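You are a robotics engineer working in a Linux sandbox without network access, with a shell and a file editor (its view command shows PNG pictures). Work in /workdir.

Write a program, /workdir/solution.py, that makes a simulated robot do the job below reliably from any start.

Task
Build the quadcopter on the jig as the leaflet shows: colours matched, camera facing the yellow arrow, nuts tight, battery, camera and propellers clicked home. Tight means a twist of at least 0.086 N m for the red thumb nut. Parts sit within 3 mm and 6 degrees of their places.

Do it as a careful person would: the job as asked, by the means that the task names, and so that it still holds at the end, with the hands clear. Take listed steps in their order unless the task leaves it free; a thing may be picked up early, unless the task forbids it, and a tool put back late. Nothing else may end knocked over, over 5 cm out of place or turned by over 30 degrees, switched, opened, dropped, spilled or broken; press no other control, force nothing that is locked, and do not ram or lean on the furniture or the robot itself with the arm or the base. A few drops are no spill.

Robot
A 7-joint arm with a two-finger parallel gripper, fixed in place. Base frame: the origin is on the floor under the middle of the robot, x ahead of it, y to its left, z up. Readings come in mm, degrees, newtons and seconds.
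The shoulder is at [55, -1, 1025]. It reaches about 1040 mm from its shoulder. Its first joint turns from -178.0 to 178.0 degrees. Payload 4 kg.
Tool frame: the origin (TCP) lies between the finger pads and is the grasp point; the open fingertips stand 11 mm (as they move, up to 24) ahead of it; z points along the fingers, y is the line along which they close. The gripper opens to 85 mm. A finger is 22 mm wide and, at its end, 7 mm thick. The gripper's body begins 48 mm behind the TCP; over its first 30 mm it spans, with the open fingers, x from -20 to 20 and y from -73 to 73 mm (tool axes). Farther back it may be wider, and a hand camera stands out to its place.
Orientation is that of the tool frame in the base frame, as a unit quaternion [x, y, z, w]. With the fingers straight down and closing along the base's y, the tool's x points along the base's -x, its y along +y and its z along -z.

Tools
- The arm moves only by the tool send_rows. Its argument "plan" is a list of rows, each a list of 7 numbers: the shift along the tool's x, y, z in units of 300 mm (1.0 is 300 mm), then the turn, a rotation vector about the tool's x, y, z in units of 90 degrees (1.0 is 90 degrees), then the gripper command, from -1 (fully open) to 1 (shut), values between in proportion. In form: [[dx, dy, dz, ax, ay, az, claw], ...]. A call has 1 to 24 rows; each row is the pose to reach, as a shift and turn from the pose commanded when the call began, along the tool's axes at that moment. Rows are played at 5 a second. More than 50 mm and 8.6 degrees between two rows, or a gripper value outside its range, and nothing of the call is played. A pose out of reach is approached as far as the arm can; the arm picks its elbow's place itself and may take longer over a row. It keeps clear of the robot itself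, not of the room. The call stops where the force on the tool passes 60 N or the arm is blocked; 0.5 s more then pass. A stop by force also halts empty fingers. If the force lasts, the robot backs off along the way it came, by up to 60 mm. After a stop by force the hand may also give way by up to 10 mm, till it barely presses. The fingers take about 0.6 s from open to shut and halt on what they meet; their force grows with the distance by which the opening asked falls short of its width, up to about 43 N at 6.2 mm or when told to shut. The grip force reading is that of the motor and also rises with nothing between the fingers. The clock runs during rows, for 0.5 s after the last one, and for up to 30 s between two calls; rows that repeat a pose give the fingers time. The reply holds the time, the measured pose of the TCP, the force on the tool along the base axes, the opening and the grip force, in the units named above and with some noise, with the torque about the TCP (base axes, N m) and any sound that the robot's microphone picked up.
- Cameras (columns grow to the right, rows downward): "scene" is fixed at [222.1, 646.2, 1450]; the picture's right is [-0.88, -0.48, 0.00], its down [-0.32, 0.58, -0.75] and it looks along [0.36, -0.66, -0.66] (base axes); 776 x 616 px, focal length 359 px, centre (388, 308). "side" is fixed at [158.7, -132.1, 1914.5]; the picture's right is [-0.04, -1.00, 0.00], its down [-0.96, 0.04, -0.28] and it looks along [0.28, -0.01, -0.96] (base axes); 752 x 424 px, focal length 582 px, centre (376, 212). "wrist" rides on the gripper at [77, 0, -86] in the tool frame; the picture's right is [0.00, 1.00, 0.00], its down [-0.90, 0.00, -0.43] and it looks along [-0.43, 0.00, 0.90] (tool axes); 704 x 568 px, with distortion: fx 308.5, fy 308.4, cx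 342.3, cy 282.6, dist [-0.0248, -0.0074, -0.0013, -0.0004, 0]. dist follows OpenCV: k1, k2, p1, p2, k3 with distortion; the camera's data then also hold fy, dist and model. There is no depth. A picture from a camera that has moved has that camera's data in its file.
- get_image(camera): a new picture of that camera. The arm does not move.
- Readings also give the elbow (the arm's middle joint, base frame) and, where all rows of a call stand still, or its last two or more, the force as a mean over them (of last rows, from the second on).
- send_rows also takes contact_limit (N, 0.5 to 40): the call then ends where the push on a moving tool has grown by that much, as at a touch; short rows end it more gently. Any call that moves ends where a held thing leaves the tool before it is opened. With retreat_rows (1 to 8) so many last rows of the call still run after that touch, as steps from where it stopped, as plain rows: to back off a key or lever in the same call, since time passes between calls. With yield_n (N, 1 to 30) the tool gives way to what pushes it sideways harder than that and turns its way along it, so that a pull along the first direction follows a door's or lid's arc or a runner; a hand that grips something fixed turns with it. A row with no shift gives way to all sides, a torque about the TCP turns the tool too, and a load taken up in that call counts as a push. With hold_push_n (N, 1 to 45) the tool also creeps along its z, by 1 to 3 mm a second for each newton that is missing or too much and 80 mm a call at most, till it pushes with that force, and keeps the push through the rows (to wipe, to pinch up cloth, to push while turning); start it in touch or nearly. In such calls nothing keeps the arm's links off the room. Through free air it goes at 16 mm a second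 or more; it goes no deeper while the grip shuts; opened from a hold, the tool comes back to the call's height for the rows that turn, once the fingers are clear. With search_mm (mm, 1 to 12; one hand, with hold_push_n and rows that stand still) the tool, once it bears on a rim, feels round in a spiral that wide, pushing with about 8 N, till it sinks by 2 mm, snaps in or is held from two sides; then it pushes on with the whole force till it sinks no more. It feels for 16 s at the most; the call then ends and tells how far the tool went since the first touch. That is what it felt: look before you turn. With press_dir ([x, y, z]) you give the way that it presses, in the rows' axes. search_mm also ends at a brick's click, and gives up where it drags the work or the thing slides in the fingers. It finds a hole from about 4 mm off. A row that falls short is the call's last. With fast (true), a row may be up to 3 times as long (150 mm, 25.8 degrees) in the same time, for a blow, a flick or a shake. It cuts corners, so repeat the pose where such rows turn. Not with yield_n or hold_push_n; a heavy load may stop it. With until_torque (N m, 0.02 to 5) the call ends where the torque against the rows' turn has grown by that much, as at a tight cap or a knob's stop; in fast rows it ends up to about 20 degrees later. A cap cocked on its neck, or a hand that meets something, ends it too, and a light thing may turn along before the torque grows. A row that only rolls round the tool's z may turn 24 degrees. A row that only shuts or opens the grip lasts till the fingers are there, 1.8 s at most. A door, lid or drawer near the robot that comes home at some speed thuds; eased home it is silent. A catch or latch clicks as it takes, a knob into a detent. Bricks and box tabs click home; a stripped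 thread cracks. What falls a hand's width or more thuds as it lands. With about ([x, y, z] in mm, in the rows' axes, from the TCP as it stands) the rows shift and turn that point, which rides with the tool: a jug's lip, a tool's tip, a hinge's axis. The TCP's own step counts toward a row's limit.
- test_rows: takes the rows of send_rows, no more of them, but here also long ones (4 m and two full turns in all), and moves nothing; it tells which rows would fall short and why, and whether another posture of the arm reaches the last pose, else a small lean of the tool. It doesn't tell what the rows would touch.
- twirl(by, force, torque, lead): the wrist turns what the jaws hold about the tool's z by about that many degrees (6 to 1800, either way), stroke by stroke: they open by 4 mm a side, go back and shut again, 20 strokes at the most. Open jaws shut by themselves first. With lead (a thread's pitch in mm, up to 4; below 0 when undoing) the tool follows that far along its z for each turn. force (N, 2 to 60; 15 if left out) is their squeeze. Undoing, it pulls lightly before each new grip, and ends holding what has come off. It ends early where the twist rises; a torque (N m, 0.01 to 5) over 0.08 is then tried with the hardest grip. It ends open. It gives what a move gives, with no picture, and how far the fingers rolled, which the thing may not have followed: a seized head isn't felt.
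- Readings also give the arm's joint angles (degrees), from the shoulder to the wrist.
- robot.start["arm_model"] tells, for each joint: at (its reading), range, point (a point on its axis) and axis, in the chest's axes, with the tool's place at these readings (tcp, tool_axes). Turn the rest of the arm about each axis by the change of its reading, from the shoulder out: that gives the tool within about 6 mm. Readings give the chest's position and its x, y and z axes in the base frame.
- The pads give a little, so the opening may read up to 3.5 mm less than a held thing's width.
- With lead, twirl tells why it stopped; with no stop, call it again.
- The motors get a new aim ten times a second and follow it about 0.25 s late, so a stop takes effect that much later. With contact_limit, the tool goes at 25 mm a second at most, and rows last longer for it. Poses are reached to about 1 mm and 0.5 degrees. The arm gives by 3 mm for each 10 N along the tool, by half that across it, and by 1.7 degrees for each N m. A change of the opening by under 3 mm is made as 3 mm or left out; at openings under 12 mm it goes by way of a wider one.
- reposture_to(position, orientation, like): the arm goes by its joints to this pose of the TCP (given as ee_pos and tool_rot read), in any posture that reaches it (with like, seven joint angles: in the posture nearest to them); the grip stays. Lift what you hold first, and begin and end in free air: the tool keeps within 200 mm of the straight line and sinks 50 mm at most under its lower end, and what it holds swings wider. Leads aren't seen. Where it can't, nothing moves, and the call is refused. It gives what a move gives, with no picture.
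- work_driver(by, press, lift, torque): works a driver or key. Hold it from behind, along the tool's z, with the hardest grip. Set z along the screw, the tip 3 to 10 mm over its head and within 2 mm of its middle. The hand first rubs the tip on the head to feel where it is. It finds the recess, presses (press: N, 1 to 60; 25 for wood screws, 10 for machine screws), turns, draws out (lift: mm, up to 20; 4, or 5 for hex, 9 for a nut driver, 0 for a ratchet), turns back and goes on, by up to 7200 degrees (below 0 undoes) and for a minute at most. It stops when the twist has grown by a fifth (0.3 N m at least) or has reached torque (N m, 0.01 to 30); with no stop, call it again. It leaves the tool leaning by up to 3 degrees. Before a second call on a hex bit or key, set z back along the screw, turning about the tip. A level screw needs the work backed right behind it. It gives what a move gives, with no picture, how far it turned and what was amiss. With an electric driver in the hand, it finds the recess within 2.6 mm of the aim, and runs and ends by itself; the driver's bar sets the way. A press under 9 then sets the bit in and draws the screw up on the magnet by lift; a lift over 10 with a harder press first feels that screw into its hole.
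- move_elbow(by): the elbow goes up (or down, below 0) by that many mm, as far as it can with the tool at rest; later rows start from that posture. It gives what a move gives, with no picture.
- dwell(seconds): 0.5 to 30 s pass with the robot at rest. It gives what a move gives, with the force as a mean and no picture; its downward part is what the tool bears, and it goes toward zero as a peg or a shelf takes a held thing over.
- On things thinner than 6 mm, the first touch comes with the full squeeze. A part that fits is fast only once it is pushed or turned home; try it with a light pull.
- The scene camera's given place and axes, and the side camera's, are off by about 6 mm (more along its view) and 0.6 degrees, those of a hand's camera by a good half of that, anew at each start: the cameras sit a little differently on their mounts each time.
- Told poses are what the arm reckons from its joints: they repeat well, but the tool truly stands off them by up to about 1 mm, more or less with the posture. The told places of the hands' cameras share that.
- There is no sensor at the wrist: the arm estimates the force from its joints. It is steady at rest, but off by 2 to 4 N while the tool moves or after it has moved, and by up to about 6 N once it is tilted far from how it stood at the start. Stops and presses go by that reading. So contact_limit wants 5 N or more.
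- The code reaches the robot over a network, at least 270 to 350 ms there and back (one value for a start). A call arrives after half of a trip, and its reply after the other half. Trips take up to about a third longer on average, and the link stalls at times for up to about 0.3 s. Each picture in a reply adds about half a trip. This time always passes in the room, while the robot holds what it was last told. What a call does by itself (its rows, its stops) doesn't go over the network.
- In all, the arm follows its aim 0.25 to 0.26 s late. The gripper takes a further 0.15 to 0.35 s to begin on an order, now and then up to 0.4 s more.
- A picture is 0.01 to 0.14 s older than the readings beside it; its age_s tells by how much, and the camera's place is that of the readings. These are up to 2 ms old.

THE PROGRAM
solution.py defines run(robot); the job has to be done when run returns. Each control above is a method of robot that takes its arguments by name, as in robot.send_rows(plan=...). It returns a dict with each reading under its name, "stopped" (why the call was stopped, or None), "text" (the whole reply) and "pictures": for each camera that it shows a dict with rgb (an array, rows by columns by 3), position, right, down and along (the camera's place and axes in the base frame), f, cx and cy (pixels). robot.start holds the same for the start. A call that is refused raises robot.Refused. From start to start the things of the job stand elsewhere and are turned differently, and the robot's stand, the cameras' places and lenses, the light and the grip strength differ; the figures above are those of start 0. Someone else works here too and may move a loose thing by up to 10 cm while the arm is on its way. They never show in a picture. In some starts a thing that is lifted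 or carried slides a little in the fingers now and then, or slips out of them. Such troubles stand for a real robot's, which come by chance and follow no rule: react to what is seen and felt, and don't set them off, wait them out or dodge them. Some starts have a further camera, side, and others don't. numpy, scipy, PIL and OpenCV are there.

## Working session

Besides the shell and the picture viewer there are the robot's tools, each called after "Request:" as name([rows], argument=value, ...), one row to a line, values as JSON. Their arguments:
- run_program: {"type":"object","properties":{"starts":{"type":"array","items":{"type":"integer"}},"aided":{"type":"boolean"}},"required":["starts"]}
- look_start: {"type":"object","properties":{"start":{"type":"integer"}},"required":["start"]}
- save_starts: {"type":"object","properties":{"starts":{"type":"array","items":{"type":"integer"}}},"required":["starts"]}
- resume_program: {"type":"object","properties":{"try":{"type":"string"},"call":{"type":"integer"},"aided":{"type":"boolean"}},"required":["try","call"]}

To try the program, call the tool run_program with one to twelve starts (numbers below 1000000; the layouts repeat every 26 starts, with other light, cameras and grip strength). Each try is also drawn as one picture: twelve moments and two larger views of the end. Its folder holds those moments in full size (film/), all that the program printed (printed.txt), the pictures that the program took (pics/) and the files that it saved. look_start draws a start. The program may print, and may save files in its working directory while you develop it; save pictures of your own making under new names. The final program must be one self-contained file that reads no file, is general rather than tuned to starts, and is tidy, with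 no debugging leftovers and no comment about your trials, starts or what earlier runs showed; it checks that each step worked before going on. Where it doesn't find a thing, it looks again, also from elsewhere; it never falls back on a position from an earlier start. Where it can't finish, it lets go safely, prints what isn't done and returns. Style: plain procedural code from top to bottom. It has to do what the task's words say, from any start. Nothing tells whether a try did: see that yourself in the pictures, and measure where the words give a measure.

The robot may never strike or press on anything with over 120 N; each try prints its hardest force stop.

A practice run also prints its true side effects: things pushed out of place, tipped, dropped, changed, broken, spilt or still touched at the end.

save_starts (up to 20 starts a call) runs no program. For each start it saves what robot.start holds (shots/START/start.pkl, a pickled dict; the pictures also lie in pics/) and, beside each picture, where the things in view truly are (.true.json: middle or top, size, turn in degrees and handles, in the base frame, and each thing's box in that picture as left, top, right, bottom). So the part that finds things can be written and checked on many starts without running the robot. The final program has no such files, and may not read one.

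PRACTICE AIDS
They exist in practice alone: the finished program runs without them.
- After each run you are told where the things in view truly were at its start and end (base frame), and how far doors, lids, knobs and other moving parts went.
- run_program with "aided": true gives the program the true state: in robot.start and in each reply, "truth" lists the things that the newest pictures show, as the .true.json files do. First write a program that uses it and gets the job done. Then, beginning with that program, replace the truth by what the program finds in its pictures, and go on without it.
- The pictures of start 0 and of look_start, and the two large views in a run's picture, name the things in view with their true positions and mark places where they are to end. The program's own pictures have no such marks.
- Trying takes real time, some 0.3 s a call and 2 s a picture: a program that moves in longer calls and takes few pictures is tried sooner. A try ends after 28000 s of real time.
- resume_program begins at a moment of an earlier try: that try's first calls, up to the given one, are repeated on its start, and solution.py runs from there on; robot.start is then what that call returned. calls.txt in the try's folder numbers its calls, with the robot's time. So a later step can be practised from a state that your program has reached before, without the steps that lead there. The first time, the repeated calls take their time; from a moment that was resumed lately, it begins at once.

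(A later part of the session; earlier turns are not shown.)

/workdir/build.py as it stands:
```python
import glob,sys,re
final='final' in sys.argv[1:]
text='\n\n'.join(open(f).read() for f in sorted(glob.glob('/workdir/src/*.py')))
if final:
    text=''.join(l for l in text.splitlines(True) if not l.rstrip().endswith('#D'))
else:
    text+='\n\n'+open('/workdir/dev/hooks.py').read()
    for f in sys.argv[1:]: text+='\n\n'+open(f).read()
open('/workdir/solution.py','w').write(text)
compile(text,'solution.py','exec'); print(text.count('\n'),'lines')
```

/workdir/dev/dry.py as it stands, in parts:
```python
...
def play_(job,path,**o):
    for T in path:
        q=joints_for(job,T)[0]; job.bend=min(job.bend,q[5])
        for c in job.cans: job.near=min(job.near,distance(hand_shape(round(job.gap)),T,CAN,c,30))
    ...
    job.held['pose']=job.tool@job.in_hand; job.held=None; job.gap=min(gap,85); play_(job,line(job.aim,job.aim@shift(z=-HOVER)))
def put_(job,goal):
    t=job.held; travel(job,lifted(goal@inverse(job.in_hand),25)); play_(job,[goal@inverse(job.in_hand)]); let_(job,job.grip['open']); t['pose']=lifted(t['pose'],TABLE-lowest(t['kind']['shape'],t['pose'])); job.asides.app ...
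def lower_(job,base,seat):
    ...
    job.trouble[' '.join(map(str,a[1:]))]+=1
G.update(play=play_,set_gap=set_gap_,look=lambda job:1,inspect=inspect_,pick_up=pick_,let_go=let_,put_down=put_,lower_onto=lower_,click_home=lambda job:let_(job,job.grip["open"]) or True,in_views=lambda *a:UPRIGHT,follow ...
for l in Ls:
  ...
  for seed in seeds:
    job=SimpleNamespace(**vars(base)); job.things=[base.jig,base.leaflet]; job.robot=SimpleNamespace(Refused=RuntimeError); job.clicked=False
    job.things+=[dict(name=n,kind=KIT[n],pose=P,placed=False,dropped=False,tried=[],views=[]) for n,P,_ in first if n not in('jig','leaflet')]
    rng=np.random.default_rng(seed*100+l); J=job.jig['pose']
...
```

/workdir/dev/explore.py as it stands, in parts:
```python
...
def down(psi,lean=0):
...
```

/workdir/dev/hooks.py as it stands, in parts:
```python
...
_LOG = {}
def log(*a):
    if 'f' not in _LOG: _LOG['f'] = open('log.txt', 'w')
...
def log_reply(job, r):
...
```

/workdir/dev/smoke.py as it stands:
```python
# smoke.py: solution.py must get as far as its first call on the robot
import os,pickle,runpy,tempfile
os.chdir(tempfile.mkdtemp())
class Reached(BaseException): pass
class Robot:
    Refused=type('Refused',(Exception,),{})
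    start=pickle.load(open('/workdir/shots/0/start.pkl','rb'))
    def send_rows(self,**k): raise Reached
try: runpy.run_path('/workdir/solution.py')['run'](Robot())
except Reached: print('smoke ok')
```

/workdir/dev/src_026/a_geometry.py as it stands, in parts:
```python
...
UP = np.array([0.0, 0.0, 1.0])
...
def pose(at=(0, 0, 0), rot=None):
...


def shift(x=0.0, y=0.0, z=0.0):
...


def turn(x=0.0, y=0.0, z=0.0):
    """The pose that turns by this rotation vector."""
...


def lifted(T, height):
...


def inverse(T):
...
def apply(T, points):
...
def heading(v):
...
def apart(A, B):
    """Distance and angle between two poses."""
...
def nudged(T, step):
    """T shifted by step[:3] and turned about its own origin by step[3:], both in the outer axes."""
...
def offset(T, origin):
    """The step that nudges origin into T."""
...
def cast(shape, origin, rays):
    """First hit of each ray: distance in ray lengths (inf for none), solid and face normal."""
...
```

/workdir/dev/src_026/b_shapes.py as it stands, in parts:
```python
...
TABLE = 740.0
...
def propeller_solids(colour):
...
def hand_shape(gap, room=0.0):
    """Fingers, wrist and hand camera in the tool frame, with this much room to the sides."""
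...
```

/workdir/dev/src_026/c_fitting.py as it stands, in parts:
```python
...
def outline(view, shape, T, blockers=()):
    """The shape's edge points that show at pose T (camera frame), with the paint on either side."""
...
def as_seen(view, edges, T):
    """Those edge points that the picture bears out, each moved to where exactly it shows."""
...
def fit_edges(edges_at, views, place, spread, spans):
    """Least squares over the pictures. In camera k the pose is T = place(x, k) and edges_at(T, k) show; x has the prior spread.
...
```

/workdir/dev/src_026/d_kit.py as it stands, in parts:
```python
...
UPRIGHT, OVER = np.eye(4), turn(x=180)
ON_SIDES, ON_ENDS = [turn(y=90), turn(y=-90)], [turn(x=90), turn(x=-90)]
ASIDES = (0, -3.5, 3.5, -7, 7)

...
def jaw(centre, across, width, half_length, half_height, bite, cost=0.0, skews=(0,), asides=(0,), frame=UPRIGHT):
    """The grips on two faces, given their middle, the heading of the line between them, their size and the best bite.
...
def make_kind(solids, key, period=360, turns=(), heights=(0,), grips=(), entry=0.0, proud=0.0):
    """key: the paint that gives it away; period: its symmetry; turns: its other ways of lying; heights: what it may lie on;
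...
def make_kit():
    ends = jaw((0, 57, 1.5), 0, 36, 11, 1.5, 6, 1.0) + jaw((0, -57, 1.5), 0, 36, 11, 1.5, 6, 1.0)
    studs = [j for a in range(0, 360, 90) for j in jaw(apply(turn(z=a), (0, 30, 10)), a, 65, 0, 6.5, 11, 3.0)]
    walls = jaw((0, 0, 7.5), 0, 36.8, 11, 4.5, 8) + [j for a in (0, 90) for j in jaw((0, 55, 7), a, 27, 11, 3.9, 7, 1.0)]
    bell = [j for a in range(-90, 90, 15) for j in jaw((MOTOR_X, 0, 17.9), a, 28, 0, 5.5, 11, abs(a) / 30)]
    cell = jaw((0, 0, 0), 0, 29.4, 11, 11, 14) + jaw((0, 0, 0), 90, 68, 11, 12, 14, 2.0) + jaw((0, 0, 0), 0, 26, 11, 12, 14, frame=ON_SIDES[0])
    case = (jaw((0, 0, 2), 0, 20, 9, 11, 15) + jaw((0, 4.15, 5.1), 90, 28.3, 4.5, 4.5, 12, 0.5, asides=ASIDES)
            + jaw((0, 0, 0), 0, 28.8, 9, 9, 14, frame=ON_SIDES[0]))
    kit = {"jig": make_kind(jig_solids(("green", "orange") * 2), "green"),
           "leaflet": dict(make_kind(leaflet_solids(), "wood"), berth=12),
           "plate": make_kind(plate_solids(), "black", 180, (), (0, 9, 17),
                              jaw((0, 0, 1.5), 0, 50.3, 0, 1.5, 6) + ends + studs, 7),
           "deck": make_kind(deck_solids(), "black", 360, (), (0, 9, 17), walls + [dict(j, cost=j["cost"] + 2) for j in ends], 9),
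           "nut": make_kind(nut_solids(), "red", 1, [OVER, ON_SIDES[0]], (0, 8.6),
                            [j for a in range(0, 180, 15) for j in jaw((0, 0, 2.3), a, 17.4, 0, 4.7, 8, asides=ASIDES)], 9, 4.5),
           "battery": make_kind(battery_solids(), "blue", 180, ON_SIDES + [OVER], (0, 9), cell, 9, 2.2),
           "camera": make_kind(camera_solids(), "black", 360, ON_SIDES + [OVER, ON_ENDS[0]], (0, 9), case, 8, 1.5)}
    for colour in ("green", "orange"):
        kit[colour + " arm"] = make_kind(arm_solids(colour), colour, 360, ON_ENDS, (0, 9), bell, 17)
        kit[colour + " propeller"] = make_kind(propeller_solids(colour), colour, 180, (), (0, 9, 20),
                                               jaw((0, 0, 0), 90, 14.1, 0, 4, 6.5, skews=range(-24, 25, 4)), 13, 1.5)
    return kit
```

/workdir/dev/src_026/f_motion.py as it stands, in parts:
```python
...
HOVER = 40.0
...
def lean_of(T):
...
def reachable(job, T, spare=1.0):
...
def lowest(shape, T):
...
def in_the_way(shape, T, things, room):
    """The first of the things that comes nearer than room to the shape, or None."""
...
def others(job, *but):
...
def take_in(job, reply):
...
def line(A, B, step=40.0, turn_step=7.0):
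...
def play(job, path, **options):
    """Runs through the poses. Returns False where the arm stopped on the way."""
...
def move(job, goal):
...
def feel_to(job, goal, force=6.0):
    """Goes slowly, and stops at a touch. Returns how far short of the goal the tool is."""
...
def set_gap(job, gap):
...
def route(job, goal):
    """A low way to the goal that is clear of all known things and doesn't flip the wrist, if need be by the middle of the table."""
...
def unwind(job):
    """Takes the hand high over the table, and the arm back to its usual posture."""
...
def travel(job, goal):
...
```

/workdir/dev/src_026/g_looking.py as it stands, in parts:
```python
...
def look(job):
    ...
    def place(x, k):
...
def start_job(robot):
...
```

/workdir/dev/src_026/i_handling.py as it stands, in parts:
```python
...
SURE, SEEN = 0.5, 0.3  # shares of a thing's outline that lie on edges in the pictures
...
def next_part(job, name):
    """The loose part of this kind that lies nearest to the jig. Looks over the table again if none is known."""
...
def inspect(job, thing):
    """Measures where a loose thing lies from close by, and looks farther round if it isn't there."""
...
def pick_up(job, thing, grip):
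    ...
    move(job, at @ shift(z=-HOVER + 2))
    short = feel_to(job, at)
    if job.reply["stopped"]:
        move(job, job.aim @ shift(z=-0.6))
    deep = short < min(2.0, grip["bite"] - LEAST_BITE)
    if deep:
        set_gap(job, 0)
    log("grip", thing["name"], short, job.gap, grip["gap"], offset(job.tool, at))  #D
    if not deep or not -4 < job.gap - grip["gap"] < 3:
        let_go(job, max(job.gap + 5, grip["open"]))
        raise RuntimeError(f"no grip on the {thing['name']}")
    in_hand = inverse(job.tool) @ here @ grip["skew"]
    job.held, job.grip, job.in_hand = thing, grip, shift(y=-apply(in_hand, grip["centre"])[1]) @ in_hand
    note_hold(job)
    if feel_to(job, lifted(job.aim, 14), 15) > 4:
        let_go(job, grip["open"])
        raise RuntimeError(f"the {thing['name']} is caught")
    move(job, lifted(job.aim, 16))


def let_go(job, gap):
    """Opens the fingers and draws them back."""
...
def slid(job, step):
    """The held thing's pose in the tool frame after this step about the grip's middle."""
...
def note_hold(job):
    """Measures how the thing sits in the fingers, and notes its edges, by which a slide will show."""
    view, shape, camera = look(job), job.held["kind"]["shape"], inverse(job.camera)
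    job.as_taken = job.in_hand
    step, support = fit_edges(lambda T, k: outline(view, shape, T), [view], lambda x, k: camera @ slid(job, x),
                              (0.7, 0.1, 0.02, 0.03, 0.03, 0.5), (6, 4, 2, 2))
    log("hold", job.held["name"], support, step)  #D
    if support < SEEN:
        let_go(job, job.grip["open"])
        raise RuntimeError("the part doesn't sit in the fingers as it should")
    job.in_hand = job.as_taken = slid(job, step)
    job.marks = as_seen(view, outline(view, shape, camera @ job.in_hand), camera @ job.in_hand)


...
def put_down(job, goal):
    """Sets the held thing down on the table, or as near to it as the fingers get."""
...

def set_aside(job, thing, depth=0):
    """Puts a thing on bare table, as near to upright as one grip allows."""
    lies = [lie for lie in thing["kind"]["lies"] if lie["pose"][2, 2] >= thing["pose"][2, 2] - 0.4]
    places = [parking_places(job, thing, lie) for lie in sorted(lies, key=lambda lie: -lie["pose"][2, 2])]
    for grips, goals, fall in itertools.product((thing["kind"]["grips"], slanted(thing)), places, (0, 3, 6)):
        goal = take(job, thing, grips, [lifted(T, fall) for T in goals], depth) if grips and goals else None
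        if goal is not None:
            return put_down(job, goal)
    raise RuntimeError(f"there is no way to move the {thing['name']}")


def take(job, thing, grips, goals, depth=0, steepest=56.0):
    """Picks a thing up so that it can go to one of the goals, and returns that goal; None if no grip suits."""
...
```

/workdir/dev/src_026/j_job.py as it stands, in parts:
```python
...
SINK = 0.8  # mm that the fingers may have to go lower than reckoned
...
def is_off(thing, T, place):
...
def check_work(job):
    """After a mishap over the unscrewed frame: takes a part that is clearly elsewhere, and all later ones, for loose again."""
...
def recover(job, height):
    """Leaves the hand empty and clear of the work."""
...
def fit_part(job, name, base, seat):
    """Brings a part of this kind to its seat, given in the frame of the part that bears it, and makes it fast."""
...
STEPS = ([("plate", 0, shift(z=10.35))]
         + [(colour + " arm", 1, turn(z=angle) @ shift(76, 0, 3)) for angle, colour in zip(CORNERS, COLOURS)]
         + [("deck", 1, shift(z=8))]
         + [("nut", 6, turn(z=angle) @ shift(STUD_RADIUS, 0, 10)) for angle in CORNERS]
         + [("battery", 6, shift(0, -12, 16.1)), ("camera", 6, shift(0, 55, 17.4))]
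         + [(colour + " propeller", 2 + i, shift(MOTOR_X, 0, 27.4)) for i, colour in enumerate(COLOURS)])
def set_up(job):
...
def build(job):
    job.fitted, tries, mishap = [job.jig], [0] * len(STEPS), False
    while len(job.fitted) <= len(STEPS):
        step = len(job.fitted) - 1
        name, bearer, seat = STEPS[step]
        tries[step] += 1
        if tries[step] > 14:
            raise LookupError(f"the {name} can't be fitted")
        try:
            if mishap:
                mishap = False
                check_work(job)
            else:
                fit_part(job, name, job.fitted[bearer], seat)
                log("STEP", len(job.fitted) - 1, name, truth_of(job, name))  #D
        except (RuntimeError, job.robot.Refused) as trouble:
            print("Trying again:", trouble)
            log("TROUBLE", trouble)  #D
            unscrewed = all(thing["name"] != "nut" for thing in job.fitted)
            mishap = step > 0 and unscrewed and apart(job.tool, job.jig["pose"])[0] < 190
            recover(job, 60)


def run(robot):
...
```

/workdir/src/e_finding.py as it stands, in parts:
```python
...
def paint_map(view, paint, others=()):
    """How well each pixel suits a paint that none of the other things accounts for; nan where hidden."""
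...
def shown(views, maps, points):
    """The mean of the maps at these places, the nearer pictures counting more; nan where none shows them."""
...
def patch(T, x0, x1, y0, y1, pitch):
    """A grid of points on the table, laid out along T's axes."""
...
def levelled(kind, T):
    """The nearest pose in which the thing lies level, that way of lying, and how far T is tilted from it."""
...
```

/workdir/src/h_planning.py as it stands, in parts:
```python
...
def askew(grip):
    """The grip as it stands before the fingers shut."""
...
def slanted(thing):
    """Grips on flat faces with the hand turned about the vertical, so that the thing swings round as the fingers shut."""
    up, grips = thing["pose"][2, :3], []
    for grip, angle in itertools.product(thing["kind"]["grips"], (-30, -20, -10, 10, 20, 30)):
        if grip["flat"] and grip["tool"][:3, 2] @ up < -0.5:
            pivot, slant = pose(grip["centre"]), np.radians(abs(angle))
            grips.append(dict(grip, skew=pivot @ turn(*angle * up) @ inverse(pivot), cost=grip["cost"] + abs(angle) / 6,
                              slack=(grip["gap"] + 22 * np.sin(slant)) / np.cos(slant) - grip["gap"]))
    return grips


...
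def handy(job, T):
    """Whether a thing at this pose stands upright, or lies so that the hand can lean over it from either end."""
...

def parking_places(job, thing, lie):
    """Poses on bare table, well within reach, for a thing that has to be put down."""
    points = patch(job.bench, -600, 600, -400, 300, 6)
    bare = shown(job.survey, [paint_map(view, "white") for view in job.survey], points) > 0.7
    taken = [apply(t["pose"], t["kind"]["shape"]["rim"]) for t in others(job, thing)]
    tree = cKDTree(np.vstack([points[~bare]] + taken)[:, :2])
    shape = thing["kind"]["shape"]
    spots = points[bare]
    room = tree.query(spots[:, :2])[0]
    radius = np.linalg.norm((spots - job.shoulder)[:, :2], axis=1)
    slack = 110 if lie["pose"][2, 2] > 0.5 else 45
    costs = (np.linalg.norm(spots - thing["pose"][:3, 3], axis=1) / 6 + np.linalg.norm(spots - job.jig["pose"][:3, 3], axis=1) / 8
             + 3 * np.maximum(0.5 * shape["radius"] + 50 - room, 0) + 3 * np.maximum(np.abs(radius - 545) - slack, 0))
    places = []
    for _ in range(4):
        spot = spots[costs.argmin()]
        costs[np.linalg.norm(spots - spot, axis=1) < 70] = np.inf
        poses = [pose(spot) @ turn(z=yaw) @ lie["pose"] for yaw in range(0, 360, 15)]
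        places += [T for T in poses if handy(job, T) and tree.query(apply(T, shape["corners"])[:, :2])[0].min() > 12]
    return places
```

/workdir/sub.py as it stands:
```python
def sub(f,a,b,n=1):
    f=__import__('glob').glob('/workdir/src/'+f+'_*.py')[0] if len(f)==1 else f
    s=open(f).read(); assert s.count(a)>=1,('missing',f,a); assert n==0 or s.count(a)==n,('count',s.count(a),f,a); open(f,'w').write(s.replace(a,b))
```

```bash
cd /workdir && cat > /tmp/e.py <<'E'
import sys; sys.path.insert(0,'/workdir')
from sub import sub
sub('d','ASIDES = (0, -3.5, 3.5, -7, 7)','ASIDES = (0, -3.5, 3.5, -7, 7)')
sub('d','''make_kind(propeller_solids(colour), colour, 180, (), (0, 9, 20),''','''make_kind(propeller_solids(colour), colour, 180, ON_ENDS[:1], (0, 9, 20),''')
sub('h','''    """Grips on flat faces with the hand turned about the vertical, so that the thing swings round as the fingers shut."""''',
 '''    """Grips on flat faces with the hand turned about the vertical: the thing swings round, or is held by its corners."""''')
sub('h','''def parking_places(job, thing, lie):
    """Poses on bare table, well within reach, for a thing that has to be put down."""
    points = patch(job.bench, -600, 600, -400, 300, 6)
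    bare = shown(job.survey, [paint_map(view, "white") for view in job.survey], points) > 0.7
    taken = [apply(t["pose"], t["kind"]["shape"]["rim"]) for t in others(job, thing)]
    tree = cKDTree(np.vstack([points[~bare]] + taken)[:, :2])
    shape = thing["kind"]["shape"]
    spots = points[bare]
    room = tree.query(spots[:, :2])[0]
    radius = np.linalg.norm((spots - job.shoulder)[:, :2], axis=1)
    slack = 110 if lie["pose"][2, 2] > 0.5 else 45
    costs = (np.linalg.norm(spots - thing["pose"][:3, 3], axis=1) / 6 + np.linalg.norm(spots - job.jig["pose"][:3, 3], axis=1) / 8
             + 3 * np.maximum(0.5 * shape["radius"] + 50 - room, 0) + 3 * np.maximum(np.abs(radius - 545) - slack, 0))
    places = []
    for _ in range(4):
        spot = spots[costs.argmin()]
        costs[np.linalg.norm(spots - spot, axis=1) < 70] = np.inf
        poses = [pose(spot) @ turn(z=yaw) @ lie["pose"] for yaw in range(0, 360, 15)]
        places += [T for T in poses if handy(job, T) and tree.query(apply(T, shape["corners"])[:, :2])[0].min() > 12]
    return places
''','''def bare_table(job, thing, slack):
    """Spots where the thing could lie, what each costs in room and reach, and a tree of all that isn't bare table."""
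    points = patch(job.bench, -600, 600, -400, 300, 6)
    bare = shown(job.survey, [paint_map(view, "white") for view in job.survey], points) > 0.7
    taken = [apply(t["pose"], t["kind"]["shape"]["rim"]) for t in others(job, thing)]
    tree = cKDTree(np.vstack([points[~bare]] + taken)[:, :2])
    spots = points[bare]
    room = tree.query(spots[:, :2])[0]
    radius = np.linalg.norm((spots - job.shoulder)[:, :2], axis=1)
    costs = (np.linalg.norm(spots - thing["pose"][:3, 3], axis=1) / 6 + np.linalg.norm(spots - job.jig["pose"][:3, 3], axis=1) / 8
             + 3 * np.maximum(0.5 * thing["kind"]["shape"]["radius"] + 50 - room, 0) + 3 * np.maximum(np.abs(radius - 545) - slack, 0))
    return spots, costs, tree


def parking_places(job, thing, lie):
    """Poses on bare table, well within reach, for a thing that has to be put down."""
    spots, costs, tree = bare_table(job, thing, 110 if lie["pose"][2, 2] > 0.5 else 45)
    places = []
    for _ in range(4):
        spot = spots[costs.argmin()]
        costs[np.linalg.norm(spots - spot, axis=1) < 70] = np.inf
        poses = [pose(spot) @ turn(z=yaw) @ lie["pose"] for yaw in range(0, 360, 15)]
        places += [T for T in poses if handy(job, T) and tree.query(apply(T, thing["kind"]["shape"]["corners"])[:, :2])[0].min() > 12]
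    return places


def on_edge(thing, goal, tilt, fall):
    """The goal tipped back towards the way the thing lies now, so that it comes to rest by itself."""
    tipped = nudged(goal, np.r_[0, 0, 0, tilt * np.cross(goal[:3, :3] @ thing["pose"][2, :3], UP)])
    return lifted(tipped, TABLE + fall - lowest(thing["kind"]["shape"], tipped))


def plan_slide(job, thing):
    """The tool's pose with the shut fingertips on top of the thing, and the shift that takes it to a freer place; or None."""
    P, shape, rest, hand = thing["pose"], thing["kind"]["shape"], others(job, thing), hand_shape(0)
    top = P[:3, 3] + UP * (99 - cast(shape, 99 * P[2, :3], -P[2:3, :3])[0][0])
    tools = []
    for lean, yaw in itertools.product((0, 15, 30, 45), (0, 180, 90, 270, 45, 135, 225, 315)):
        T = turn(z=heading(top - job.shoulder)) @ turn(y=-lean) @ turn(z=yaw) @ turn(x=180)
        tips = apply(T, hand["corners"])
        tools.append(pose(top - tips[tips[:, 2] < tips[:, 2].min() + 0.1].mean(axis=0)) @ T)
    tools = [T for T in tools if reachable(job, T) and reachable(job, T @ shift(z=-HOVER))
             and not any(in_the_way(hand, T @ shift(z=-back), rest, 1.0) for back in (0, 20))]
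    spots, costs, tree = bare_table(job, thing, 110)
    shifts = (spots - P[:3, 3]) * (1, 1, 0)
    lengths = np.linalg.norm(shifts, axis=1)
    costs += np.random.default_rng(len(thing["tried"])).uniform(0, 15, len(costs)) + np.where(np.abs(lengths - 80) < 55, lengths / 2, np.inf)
    for index in np.argsort(costs)[:np.isfinite(costs).sum()]:
        steps = [pose(shifts[index] * share + 2 * UP) for share in np.linspace(0, 1, int(lengths[index] / 7))[1:]]
        points = apply(steps[-1] @ P, shape["corners"])
        if tree.query(points[:, :2])[0].min() > 5 and not any(in_the_way(shape, S @ P, rest, -0.5) for S in steps):
            for T in tools:
                if reachable(job, steps[-1] @ T) and not any(in_the_way(hand, S @ T, rest, 1.0) for S in steps):
                    return T, pose(shifts[index])
    return None
''')
sub('i','''    if not deep or not -4 < job.gap - grip["gap"] < 3:
        let_go(job, max(job.gap + 5, grip["open"]))
        raise RuntimeError(f"no grip on the {thing['name']}")
    in_hand = inverse(job.tool) @ here @ grip["skew"]
''','''    if not deep or not -4 < job.gap - grip["gap"] < 3 + grip["slack"]:
        let_go(job, max(job.gap + 5, grip["open"]))
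        raise RuntimeError(f"no grip on the {thing['name']}")
    in_hand = inverse(job.tool) @ here @ (grip["skew"] if job.gap - grip["gap"] < 3 else UPRIGHT)
''')
sub('i','''    """Measures how the thing sits in the fingers, and notes its edges, by which a slide will show."""
    view, shape, camera = look(job), job.held["kind"]["shape"], inverse(job.camera)
    job.as_taken = job.in_hand
    step, support = fit_edges(lambda T, k: outline(view, shape, T), [view], lambda x, k: camera @ slid(job, x),
                              (0.7, 0.1, 0.02, 0.03, 0.03, 0.5), (6, 4, 2, 2))
    log("hold", job.held["name"], support, step)  #D
    if support < SEEN:
        let_go(job, job.grip["open"])
        raise RuntimeError("the part doesn't sit in the fingers as it should")
    job.in_hand = job.as_taken = slid(job, step)
    job.marks = as_seen(view, outline(view, shape, camera @ job.in_hand), camera @ job.in_hand)
''','''    """Measures how the thing sits in the fingers, and notes its edges, by which a slide will show; None if it sits amiss."""
    view, shape, camera = look(job), job.held["kind"]["shape"], inverse(job.camera)
    job.as_taken, job.marks = job.in_hand, None

    def fit(swing, spans):
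        return fit_edges(lambda T, k: outline(view, shape, T), [view], lambda x, k: camera @ slid(job, x),
                         (0.7, 0.1, 0.02, 0.03, 0.03, swing), spans)

    (step, support), swung = fit(0.5, (6, 4, 2, 2)), fit(3, (20, 14, 8, 4, 2, 2))
    log("hold", job.held["name"], support, step, swung)  #D
    if swung[1] > support + 0.12:
        step, support = swung
    if support > SEEN:
        job.in_hand = job.as_taken = slid(job, step)
        job.marks = as_seen(view, outline(view, shape, camera @ job.in_hand), camera @ job.in_hand)
''')
sub('i','''def set_aside(job, thing, depth=0):
    """Puts a thing on bare table, as near to upright as one grip allows."""
    lies = [lie for lie in thing["kind"]["lies"] if lie["pose"][2, 2] >= thing["pose"][2, 2] - 0.4]
    places = [parking_places(job, thing, lie) for lie in sorted(lies, key=lambda lie: -lie["pose"][2, 2])]
    for grips, goals, fall in itertools.product((thing["kind"]["grips"], slanted(thing)), places, (0, 3, 6)):
        goal = take(job, thing, grips, [lifted(T, fall) for T in goals], depth) if grips and goals else None
        if goal is not None:
            return put_down(job, goal)
    raise RuntimeError(f"there is no way to move the {thing['name']}")
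''','''def slide_away(job, thing):
    """Presses the shut fingertips on a thing that can't be taken where it lies, and draws it to a freer place."""
    plan = plan_slide(job, thing)
    log("slide", thing["name"], plan and (plan[0][:3, 3], round(lean_of(plan[0])), plan[1][:3, 3]))  #D
    if plan is None:
        raise RuntimeError(f"there is no way to move the {thing['name']}")
    at, way = plan
    thing["tried"].append(UPRIGHT)
    travel(job, at @ shift(z=-HOVER))
    set_gap(job, 0)
    move(job, lifted(at, 12))
    feel_to(job, lifted(at, -6), 5.0)
    start = job.tool
    feel_to(job, way @ job.aim, 12.0)
    thing["pose"], thing["dropped"] = pose((job.tool - start)[:3, 3] * (1, 1, 0)) @ thing["pose"], True
    play(job, line(job.aim, lifted(job.aim, 25)))


def set_aside(job, thing, depth=0):
    """Puts a thing on bare table, as near to upright as one grip allows."""
    kind, as_it_lies = thing["kind"], levelled(thing["kind"], thing["pose"])[1]
    better = sorted((lie for lie in kind["lies"] if lie["pose"][2, 2] > thing["pose"][2, 2] + 0.5), key=lambda lie: -lie["pose"][2, 2])
    for grips, lie in [(kind["grips"], lie) for lie in better + [as_it_lies]] + [(slanted(thing), as_it_lies)]:
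        places = parking_places(job, thing, lie) if grips else []
        for tilt, fall in ((0, 0), (15, 0), (15, 3), (15, 6)) * bool(places):
            goal = take(job, thing, grips, [on_edge(thing, T, tilt, fall) for T in places], depth)
            if goal is not None:
                return put_down(job, goal @ job.grip["tool"] @ job.in_hand if job.grip["slack"] else goal)
    slide_away(job, thing)
''')
E
python /tmp/e.py && python build.py && python dev/smoke.py
```

```text
1800 lines
smoke ok
```

```bash
cd /workdir && cat > /tmp/e.py <<'E'
import sys; sys.path.insert(0,'/workdir')
from sub import sub
sub('d','''jaw((0, 0, 0), 90, 14.1, 0, 4, 6.5, skews=range(-24, 25, 4)), 13, 1.5)''','''hub, 13, 1.5)''')
sub('d','''    kit = {"jig"''','''    hub = jaw((0, 0, 0), 90, 14.1, 0, 4, 6.5, skews=range(-24, 25, 4)) + jaw((0, 0, 0), 90, 14.1, 0, 4, 6.5, 2.0, asides=(-7, 7))
    kit = {"jig"''')
sub('d','''ON_ENDS[:1], (0, 9, 20),
                                               hub''','''ON_ENDS[:1], (0, 9, 20), hub''')
sub('h','''np.random.default_rng(len(thing["tried"])).uniform(0, 15, len(costs))''','''job.chance.uniform(0, 15, len(costs))''')
sub('g','''claw=-1.0, clicked=False,''','''claw=-1.0, clicked=False, stirred=False, chance=np.random.default_rng(0),
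                         ''')
sub('i','''    plan = plan_slide(job, thing)
''','''    thing["misses"] = 0
    plan = plan_slide(job, thing) if thing["dropped"] or lowest(thing["kind"]["shape"], thing["pose"]) < TABLE + 12 else None
''')
sub('i','''    thing["tried"].append(UPRIGHT)
''','')
sub('i','''    kind, taking = thing["kind"], askew(grip)["tool"]
''','''    kind, taking = thing["kind"], askew(grip)["tool"]
    thing["misses"] += 1
''')
sub('i','''    move(job, lifted(job.aim, 16))
''','''    thing["misses"] = 0
    move(job, lifted(job.aim, 16))
''')
sub('i','''def put_down(job, goal):''','''def put_down(job, goal, gap=0.0):''')
sub('i','''goal) - 1.5))
    let_go(job, job.grip["open"])''','''goal) - 1.5))
    let_go(job, max(gap, job.grip["open"]))''')
sub('i','''def take(job, thing,''','''def turn_over(job, thing):
    """Stands a propeller on one tip, a little past the upright, and lets it tip over onto its other face."""
    tip = shift(thing["kind"]["shape"]["box"][1, 0])
    goals = [T @ tip @ turn(y=78) @ inverse(tip) @ turn(y=180) for T in parking_places(job, thing, thing["kind"]["lies"][0])]
    goal = take(job, thing, thing["kind"]["grips"], [on_edge(thing, T, 0, 0) for T in goals]) if goals else None
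    if goal is None:
        return set_aside(job, thing)
    put_down(job, goal, 60)
    thing["pose"], thing["dropped"], thing["upside down"] = pose((*goal[:2, 3], TABLE)), True, False


def take(job, thing,''')
sub('j','''    inspect(job, thing)
    goals =''','''    inspect(job, thing)
    if thing["misses"] > 2:
        return slide_away(job, thing)
    if thing["upside down"]:
        return turn_over(job, thing)
    goals =''')
sub('j','''    goal = lifted(goal, SINK)
''','''    if job.marks is None:
        raise RuntimeError(f"the {name} doesn't sit in the fingers as it should")
    goal = lifted(goal, SINK)
''')
sub('j','''    thing["placed"], thing["dropped"] = home, not home
''','''    thing["placed"], thing["dropped"] = home, not home
    thing["upside down"] = "propeller" in name and not home and thing["pose"][2, 3] < goal[2, 3] + 1  # its catch takes one way only
''')
sub('j','''"dropped": False, "tried": [], "views": []}
                   for name''','''"dropped": False, "upside down": False,
                    "misses": 0, "tried": [], "views": []} for name''')
sub('j','tries[step] > 14','tries[step] > 24')
sub('j','''            if mishap:
                mishap = False
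                check_work(job)
            else:
''','''            job.stirred = False
            if mishap:
                mishap = False
                check_work(job)
            else:
''')
sub('j','''            mishap = step > 0 and unscrewed and apart(job.tool, job.jig["pose"])[0] < 190
''','''            mishap = step > 0 and unscrewed and job.stirred
''')
sub('f','''    log_reply(job, reply)  #D
''','''    if job.jig and (job.held or reply.get("stopped")) and apart(job.tool, job.jig["pose"])[0] < 190:
        job.stirred = True
    log_reply(job, reply)  #D
''')
sub('j','''def is_off(thing, T, place):
    off = offset(T, place)
    return np.linalg.norm(off[:3]) > 2.8''','''def is_off(thing, T, place, height_counts=1.0):
    off = offset(T, place)
    return np.linalg.norm(off[:3] * (1, 1, height_counts)) > 2.8''')
sub('j','''is_off(part, T, error @ part["pose"]):''','''is_off(part, T, error @ part["pose"], 0.4):''')
sub('f','''    play(job, line(job.aim, start) + line(start, pose(home[:3, 3], start[:3, :3])))
''','''    if not play(job, line(job.aim, start) + line(start, pose(home[:3, 3], start[:3, :3]))):
        play(job, line(job.aim, lifted(job.aim, max(home[2, 3] - job.aim[2, 3], 0))))
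''')
sub('f','''def travel(job, goal):
    joints = np.abs(job.reply["joint angles"])
    path = route(job, goal) if joints[2] < 70 and joints[4] < 110 else None
    if path is None:
        unwind(job)
        path = route(job, goal)
    if path is None:
        raise RuntimeError("no free way")
    for first in range(0, len(path), 18):
        if not play(job, path[first:first + 18]):
            raise RuntimeError(f"the arm stopped on its way: {job.reply['stopped']}")
        if abs(job.reply["joint angles"][2]) > 25:
            take_in(job, job.robot.move_elbow(by=150))
''','''def elbow_up_along(job, path):
    """Runs through the poses and keeps the elbow up. Returns False where the joints don't allow the way."""
    for first in range(0, len(path), 18):
        arrived = play(job, path[first:first + 18])
        if job.reply["stopped"]:
            raise RuntimeError(f"the arm stopped on its way: {job.reply['stopped']}")
        if abs(job.reply["joint angles"][2]) > 25:
            take_in(job, job.robot.move_elbow(by=150))
        if not arrived:
            return False
    return True


def travel(job, goal):
    for stalls in range(3):
        joints = np.abs(job.reply["joint angles"])
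        path = route(job, goal) if joints[2] < 70 and joints[4] < 110 and stalls < 2 else None
        if path is None:
            unwind(job)
            path = route(job, goal)
        if path is None:
            break
        if elbow_up_along(job, path):
            return
    raise RuntimeError("no free way")
''')
E
python /tmp/e.py && sed -n '/^def start_job/,$p' src/g_looking.py && python build.py && cat dev/smoke.py
```

```text
def start_job(robot):
    start = robot.start
    joints = np.array(start["arm_model"]["point"]) + start["chest position"]
    job = SimpleNamespace(robot=robot, kit=make_kit(), things=[], jig=None, leaflet=None, survey=[], held=None, in_hand=None,
                          claw=-1.0, clicked=False, stirred=False, chance=np.random.default_rng(0),
                          shoulder=np.r_[joints[0, :2], joints[1, 2]])
    take_in(job, start)
    job.aim = job.tool
    job.camera = job.told_camera = inverse(job.tool) @ make_view(start["pictures"]["wrist"])["told"]
    return job
1837 lines
# smoke.py: solution.py must get as far as its first call on the robot
import os,pickle,runpy,tempfile
os.chdir(tempfile.mkdtemp())
class Reached(BaseException): pass
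class Robot:
    Refused=type('Refused',(Exception,),{})
    start=pickle.load(open('/workdir/shots/0/start.pkl','rb'))
    def send_rows(self,**k): raise Reached
try: runpy.run_path('/workdir/solution.py')['run'](Robot())
except Reached: print('smoke ok')
```

```bash
cd /workdir && cat > /tmp/e.py <<'E'
import sys; sys.path.insert(0,'/workdir')
from sub import sub
sub('j','''    thing["placed"], thing["dropped"] = home, not home
    thing["upside down"] = "propeller" in name and not home and thing["pose"][2, 3] < goal[2, 3] + 1  # its catch takes one way only
''','''    # A propeller looks the same from both sides, but clicks home only the right way up.
    thing["upside down"] = "propeller" in name and thing["dropped"] and not home
    thing["placed"], thing["dropped"] = home, not home
''')
sub('j','''            unscrewed = all(thing["name"] != "nut" for thing in job.fitted)
            mishap = step > 0 and unscrewed and job.stirred
            recover(job, 60)
''','''            recover(job, 60)
            mishap = job.stirred and step > 0 and all(thing["name"] != "nut" for thing in job.fitted)
''')
sub('dev/dry.py',"dropped=False,tried=[],views=[]) for n,P,_","dropped=False,tried=[],views=[],misses=0,**{'upside down':False}) for n,P,_")
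sub('dev/dry.py',"job.clicked=False\n","job.clicked=False; job.chance=np.random.default_rng(0); job.marks=1\n")
sub('dev/dry.py',"def put_(job,goal):","def feel_(job,goal,f=0): play_(job,line(job.aim,goal)); job.asides+=['SLIDE']*(f==12.0); return 0\ndef put_(job,goal,gap=0):")
sub('dev/dry.py',"t['pose']=lifted(t['pose'],TABLE","t['pose']=levelled(t['kind'],t['pose'])[0]; t['pose']=lifted(t['pose'],TABLE")
sub('dev/dry.py',"G.update(play=play_,","G.update(feel_to=feel_,play=play_,")
E
python /tmp/e.py && python build.py && python dev/smoke.py && nproc && (timeout 560 python dev/dry.py plain "[0]" 11 15 24 25 v | grep -v "^STEP" | cut -c1-170 | grep -E -v "^plan (green|orange|plate|deck)" | head -70)
```

```text
1837 lines
smoke ok
2
plan nut 1.14 1054 ((0, 0, 2.3), 2.5, 0, 0, 0, 8.0, -3.0, 45)
plan nut 0.86 439 ((0, 0, 2.3), 2.5, 0, 0, 0, 8.0, 4.0, 0)
plan nut 0.01 1280 ((0, 0, 2.3), 2.5, 0, 0, 0, 8.0, -0.0, -15)
plan nut 1.80 1449 ((0, 0, 2.3), 2.5, 15, 15, 0, 8.0, -0.0, 0)
plan battery inf 1500 None
plan battery inf 1500 None
plan battery inf 1500 None
plan battery inf 1500 None
plan battery inf 1500 None
plan battery inf 1500 None
plan battery inf 1500 None
plan battery inf 1500 None
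plan battery inf 1500 None
plan battery inf 1500 None
plan battery 9.64 1256 ((0, 0, 0), 2.5, 20, 20, 30, 12.7, -0.0, -90)
plan battery 1.63 1490 ((0, 0, 0), 2.5, 0, 0, 0, 7.6, 0.0, -180)
plan camera inf 1500 None
plan camera inf 1500 None
plan camera inf 1500 None
plan camera inf 1500 None
plan camera inf 1500 None
plan camera inf 1500 None
plan camera inf 1500 None
plan camera inf 1500 None
plan camera inf 1500 None
plan camera inf 1500 None
plan camera 0.08 1468 ((0, 0, 0), 2.5, 0, 0, 0, 14.0, 0.0, -162)
plan camera 10.18 1495 ((0, 4.15, 5.1), 0.5, 35, 55, 0, 7.6, 0.0, 90)
11 0 ok 22s can 30 leaf 13 bend 16 aside ['battery', 'camera'] {'': 56}
plan nut 0.03 408 ((0, 0, 2.3), 2.5, 0, 0, 0, 8.0, -0.0, -60)
Trying again: the nut was in the way
TROUBLE the nut was in the way
plan nut 1.14 406 ((0, 0, 2.3), 2.5, 0, 0, 0, 8.0, 4.0, -60)
plan nut 0.86 406 ((0, 0, 2.3), 2.5, 0, 0, 0, 8.0, -3.0, -45)
plan nut inf 1500 None
plan nut inf 1500 None
plan nut inf 1500 None
plan nut inf 1500 None
plan nut inf 1500 None
plan nut inf 1500 None
plan nut inf 1500 None
plan nut inf 1500 None
plan nut inf 1500 None
plan nut inf 1500 None
plan nut inf 1494 None
plan nut inf 1494 None
plan nut inf 1462 None
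plan nut inf 1462 None
plan nut 15.71 1375 ((0, 0, 2.3), 0.5, 30, 45, 0, 4.0, -3.0, 90)
plan nut inf 1500 None
plan nut inf 1500 None
plan nut inf 1472 None
plan nut inf 1472 None
plan nut 6.76 452 ((0, 0, 2.3), 2.5, 50, 25, 0, 4.0, -3.0, 90)
plan nut 0.59 1346 ((0, 0, 2.3), 2.5, 5, 5, 0, 8.0, -0.0, -75)
plan nut 0.00 1280 ((0, 0, 2.3), 2.5, 0, 0, 0, 8.0, 0.0, 90)
plan battery 1.69 1498 ((0, 0, 0), 2.5, 0, 0, 0, 7.6, 0.0, -180)
plan camera 10.87 1495 ((0, 4.15, 5.1), 0.5, 35, 55, 0, 6.5, 0.0, 90)
15 0 ok 33s can 30 leaf 18 bend -30 aside ['nut', 'nut', 'nut'] {'': 57, 'the nut was in the way': 1}
plan nut inf 1500 None
plan nut inf 1500 None
plan nut inf 1500 None
plan nut inf 1500 None
plan nut inf 1498 None
plan nut inf 1498 None
plan nut inf 1498 None
plan nut inf 1498 None
plan nut inf 1498 None
plan nut inf 1498 None
plan nut 3.42 604 ((0, 0, 2.3), 0.5, 0, 0, 0, 4.7, 0.0, -90)
```

```bash
cd /workdir && for d in 018_start41 026_start141 026_start146 026_start131; do head -1 runs/$d/log.txt | cut -c1-110; done; cat > dev/r_test.py <<'E'
# harness: flips, slides and toppling
def _truth(job, name):
    r = job.robot.get_image(camera="scene"); _LOG['n'] += 1
    log('TRUTH', name, [(t['centre'], t['yaw'], t['tilt']) for t in r.get('truth', []) if name in t['name']])
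def _try(job, f, *a):
    try: return f(*a)
    except (RuntimeError, job.robot.Refused) as e:
        log('TROUBLE', e); recover(job, 60)
def _to_lie(job, thing, lie):
    places = parking_places(job, thing, lie)
    for tilt, fall in ((0, 0), (15, 0), (15, 3), (15, 6)):
        goal = take(job, thing, thing['kind']['grips'], [on_edge(thing, T, tilt, fall) for T in places])
        if goal is not None:
            log('FLIP', tilt, fall); return put_down(job, goal)
    log('NOFLIP'); set_aside(job, thing)
def nuts(job):
    nut = min((t for t in others(job) if t['name'] == 'nut'), key=lambda t: t['pose'][2, 2]); lies = nut['kind']['lies']; want = 0
    for i in range(11):
        _try(job, inspect, job, nut)
        if nut['pose'] is None: nut = next_part(job, 'nut'); continue
        z = nut['pose'][2, 2]; log('NUT', i, z, nut['pose'][:3, 3])
        if z > 0.5: want = 1
        if z < -0.5: want = 0
        if want == 0: _try(job, set_aside, job, nut)
        else: _try(job, _to_lie, job, nut, lies[2] if z > 0.5 else lies[1])
def slides(job):
    b = next_part(job, 'battery'); inspect(job, b); _try(job, set_aside, job, b)
    for name in ('battery', 'camera', 'nut', 'green arm', 'battery'):
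        t = next_part(job, name); _try(job, inspect, job, t); p = t['pose']
        _try(job, slide_away, job, t); q = t['pose']; _try(job, inspect, job, t)
        log('SLID', name, offset(q, p)[:3], t['pose'] is not None and offset(t['pose'], p))
def props(job):
    job.fitted = [job.jig]
    for name, bearer, seat in STEPS[:2]:
        fit_part(job, name, job.fitted[bearer], seat)
    t = next_part(job, 'green propeller'); inspect(job, t); _try(job, turn_over, job, t); _try(job, inspect, job, t); _truth(job, 'green two')
    name, bearer, seat = STEPS[-4]
    for i in range(6):
        _try(job, fit_part, job, name, job.fitted[bearer], seat); _truth(job, 'green two'); log('PROP', t['placed'], t['upside down'])
        if t['placed']: break
    t = next_part(job, 'orange propeller'); inspect(job, t); set_aside(job, t)
    for i in range(3):
        _try(job, inspect, job, t); p = t['pose']; _try(job, turn_over if i else slide_away, job, t); _truth(job, 'orange two')
def run(robot):
    job = start_job(robot); x = robot.start['ee_pos'][0]
    try:
        set_up(job)
        min(TESTS, key=lambda e: abs(e[0] - x))[1](job)
    except Exception:
        log(traceback.format_exc()); print('crashed')
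    recover(job, 180)
E
```

```text
   . 0 start_job<run<<module> 0.0 [490.5, 65.1, 1087.8] F [0.0, 0.0, 0.0] gap 85.0 0.0 q [-30, 29, -65, 77, 26
   . 0 start_job<run<<module> 0.0 [469.9, 25.3, 1056.1] F [0.0, 0.0, 0.0] gap 85.2 0.0 q [132, -43, 84, 90, 43
   . 0 start_job<run<<module> 0.0 [447.7, 307.8, 1066.2] F [0.0, 0.0, 0.0] gap 85.1 0.1 q [34, 26, -7, 70, 3, 
   . 0 start_job<run<<module> 0.0 [299.8, 348.3, 1088.9] F [0.0, 0.0, 0.0] gap 85.3 0.0 q [54, 15, -1, 81, 0, 
```

```bash
cd /workdir && echo "TESTS = [(490.5, nuts), (469.9, slides), (447.7, props)]" >> dev/r_test.py && python build.py dev/r_test.py && python dev/smoke.py && python - <<'E'
import glob,re,collections
st=collections.defaultdict(list)
for f in sorted(glob.glob('/workdir/runs/02[346]_*/log.txt')):
    name=None
    for l in open(f):
        m=re.match(r'lowered (.*?) \[',l)
        if m: name=m.group(1).split()[-1]; k=0
        if 'press<click_home' in l: k+=1
        if "snap" in l and name: st[name].append(k)
for n,v in st.items(): print(n,sorted(collections.Counter(v).items()))
E
```

```text
1891 lines
smoke ok
battery [(0, 1), (1, 8), (2, 11)]
camera [(2, 3), (3, 15), (4, 2)]
propeller [(1, 3), (2, 35), (3, 28), (4, 1)]
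nut [(0, 1)]
```

Request:
run_program(starts=[41,141,146], aided=true)

```text
start 41: the program ran to its end; ended at 629 s after 312 calls; force stops 0; side effects: none; picture: runs/027_start41/film.png
truly, at the start (base frame, mm): studded bottom plate middle [449.0, -194.0, 766.0], turned 1.0 degrees; green motor arm middle [596.0, 169.0, 758.0], turned 77.0 degrees; orange motor arm middle [538.0, 380.0, 758.0], turned -73.0 degrees; green motor arm middle [504.0, 173.0, 758.0], turned 70.0 degrees; orange motor arm middle [319.0, 161.0, 758.0], turned 66.0 degrees; top deck middle [316.0, -69.0, 752.0], turned -165.0 degrees; red thumb nut middle [717.0, 321.0, 747.0], turned 161.0 degrees; red thumb nut middle [289.0, 246.0, 747.0], turned -154.0 degrees; red thumb nut middle [531.0, 8.0, 756.0], turned 35.0 degrees; red thumb nut middle [397.0, 115.0, 747.0], turned -171.0 degrees; blue flight battery middle [753.0, 152.0, 753.0], turned 8.0 degrees; white nose camera middle [534.0, 280.0, 750.0], turned 167.0 degrees; green two-blade propeller middle [363.0, -434.0, 764.0], turned -71.0 degrees; orange two-blade propeller middle [419.0, -419.0, 764.0], turned -78.0 degrees; green two-blade propeller middle [530.0, -388.0, 764.0], turned -73.0 degrees; orange two-blade propeller middle [474.0, -404.0, 764.0], turned -80.0 degrees
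truly, at the end (base frame, mm): studded bottom plate middle [449.0, -194.0, 766.0], turned 1.0 degrees; green motor arm middle [596.0, 169.0, 758.0], turned 77.0 degrees; orange motor arm middle [538.0, 380.0, 758.0], turned -73.0 degrees; green motor arm middle [504.0, 173.0, 758.0], turned 70.0 degrees; orange motor arm middle [319.0, 161.0, 758.0], turned 66.0 degrees; top deck middle [316.0, -69.0, 752.0], turned -165.0 degrees; red thumb nut middle [717.0, 321.0, 747.0], turned 161.0 degrees; red thumb nut middle [357.0, 404.0, 748.0], turned -105.0 degrees; red thumb nut middle [531.0, 8.0, 756.0], turned 35.0 degrees; red thumb nut middle [397.0, 115.0, 747.0], turned -171.0 degrees; blue flight battery middle [753.0, 152.0, 753.0], turned 8.0 degrees; white nose camera middle [534.0, 280.0, 750.0], turned 167.0 degrees; green two-blade propeller middle [363.0, -434.0, 764.0], turned -71.0 degrees; orange two-blade propeller middle [419.0, -419.0, 764.0], turned -78.0 degrees; green two-blade propeller middle [530.0, -388.0, 764.0], turned -73.0 degrees; orange two-blade propeller middle [474.0, -404.0, 764.0], turned -80.0 degrees

start 141: the program ran to its end; ended at 329 s after 162 calls; force stops 0; side effects: none; picture: runs/027_start141/film.png
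truly, at the start (base frame, mm): studded bottom plate middle [465.0, 132.0, 762.0], turned -169.0 degrees; green motor arm middle [301.0, 498.0, 758.0], turned 14.0 degrees; orange motor arm middle [199.0, 548.0, 758.0], turned -100.0 degrees; green motor arm middle [553.0, 448.0, 758.0], turned 150.0 degrees; orange motor arm middle [356.0, 676.0, 758.0], turned 110.0 degrees; top deck middle [661.0, 221.0, 763.0], turned -40.0 degrees; red thumb nut middle [267.0, 399.0, 747.0], turned 139.0 degrees; red thumb nut middle [196.0, 788.0, 747.0], turned 46.0 degrees; red thumb nut middle [125.0, 435.0, 747.0], turned -171.0 degrees; red thumb nut middle [60.0, 506.0, 747.0], turned 47.0 degrees; blue flight battery middle [460.0, 707.0, 753.0], turned 84.0 degrees; white nose camera middle [412.0, 564.0, 750.0], turned 93.0 degrees; green two-blade propeller middle [639.0, 61.0, 764.0], turned -73.0 degrees; orange two-blade propeller middle [695.0, 74.0, 764.0], turned -80.0 degrees; green two-blade propeller middle [808.0, 100.0, 764.0], turned -75.0 degrees; orange two-blade propeller middle [752.0, 87.0, 764.0], turned -82.0 degrees
truly, at the end (base frame, mm): studded bottom plate middle [465.0, 132.0, 762.0], turned -169.0 degrees; green motor arm middle [301.0, 498.0, 758.0], turned 14.0 degrees; orange motor arm middle [199.0, 548.0, 758.0], turned -100.0 degrees; green motor arm middle [494.0, 498.0, 758.0], turned 143.0 degrees; orange motor arm middle [356.0, 676.0, 758.0], turned 110.0 degrees; top deck middle [661.0, 221.0, 763.0], turned -40.0 degrees; red thumb nut middle [267.0, 399.0, 747.0], turned 139.0 degrees; red thumb nut middle [196.0, 788.0, 747.0], turned 46.0 degrees; red thumb nut middle [125.0, 435.0, 747.0], turned -171.0 degrees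; red thumb nut middle [60.0, 506.0, 747.0], turned 47.0 degrees; blue flight battery middle [53.0, 654.0, 753.0], turned 149.0 degrees; white nose camera middle [398.0, 569.0, 750.0], turned 93.0 degrees; green two-blade propeller middle [639.0, 61.0, 764.0], turned -73.0 degrees; orange two-blade propeller middle [695.0, 74.0, 764.0], turned -80.0 degrees; green two-blade propeller middle [808.0, 100.0, 764.0], turned -75.0 degrees; orange two-blade propeller middle [752.0, 87.0, 764.0], turned -82.0 degrees

start 146: the program ran to its end; ended at 476 s after 249 calls; force stops 0; side effects: none; picture: runs/027_start146/film.png
truly, at the start (base frame, mm): studded bottom plate middle [553.0, 128.0, 764.0], turned -4.0 degrees; green motor arm middle [266.0, 382.0, 758.0], turned -24.0 degrees; orange motor arm middle [421.0, 482.0, 758.0], turned 111.0 degrees; green motor arm middle [144.0, 610.0, 758.0], turned -137.0 degrees; orange motor arm middle [300.0, 472.0, 758.0], turned 135.0 degrees; top deck middle [732.0, 300.0, 763.0], turned -30.0 degrees; red thumb nut middle [388.0, 586.0, 747.0], turned 80.0 degrees; red thumb nut middle [568.0, 567.0, 747.0], turned -155.0 degrees; red thumb nut middle [272.0, 691.0, 747.0], turned 151.0 degrees; red thumb nut middle [496.0, 256.0, 756.0], turned 6.0 degrees; blue flight battery middle [464.0, 766.0, 753.0], turned -126.0 degrees; white nose camera middle [330.0, 744.0, 750.0], turned 132.0 degrees; green two-blade propeller middle [704.0, -13.0, 764.0], turned -35.0 degrees; orange two-blade propeller middle [740.0, 32.0, 764.0], turned -42.0 degrees; green two-blade propeller middle [814.0, 122.0, 764.0], turned -37.0 degrees; orange two-blade propeller middle [777.0, 77.0, 764.0], turned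 -44.0 degrees
truly, at the end (base frame, mm): studded bottom plate middle [534.0, 329.0, 770.0], turned 135.0 degrees; green motor arm middle [458.0, 330.0, 781.0], turned 180.0 degrees; orange motor arm middle [421.0, 482.0, 758.0], turned 111.0 degrees; green motor arm middle [144.0, 610.0, 758.0], turned -137.0 degrees; orange motor arm middle [300.0, 472.0, 758.0], turned 135.0 degrees; top deck middle [732.0, 300.0, 763.0], turned -30.0 degrees; red thumb nut middle [388.0, 586.0, 747.0], turned 80.0 degrees; red thumb nut middle [568.0, 567.0, 747.0], turned -155.0 degrees; red thumb nut middle [272.0, 691.0, 747.0], turned 151.0 degrees; red thumb nut middle [496.0, 256.0, 756.0], turned 6.0 degrees; blue flight battery middle [464.0, 766.0, 753.0], turned -126.0 degrees; white nose camera middle [330.0, 744.0, 750.0], turned 132.0 degrees; green two-blade propeller middle [704.0, -13.0, 764.0], turned -35.0 degrees; orange two-blade propeller middle [740.0, 32.0, 764.0], turned -42.0 degrees; green two-blade propeller middle [414.0, 330.0, 791.0], turned -2.0 degrees; orange two-blade propeller middle [690.0, 171.0, 744.0], turned -134.0 degrees
```

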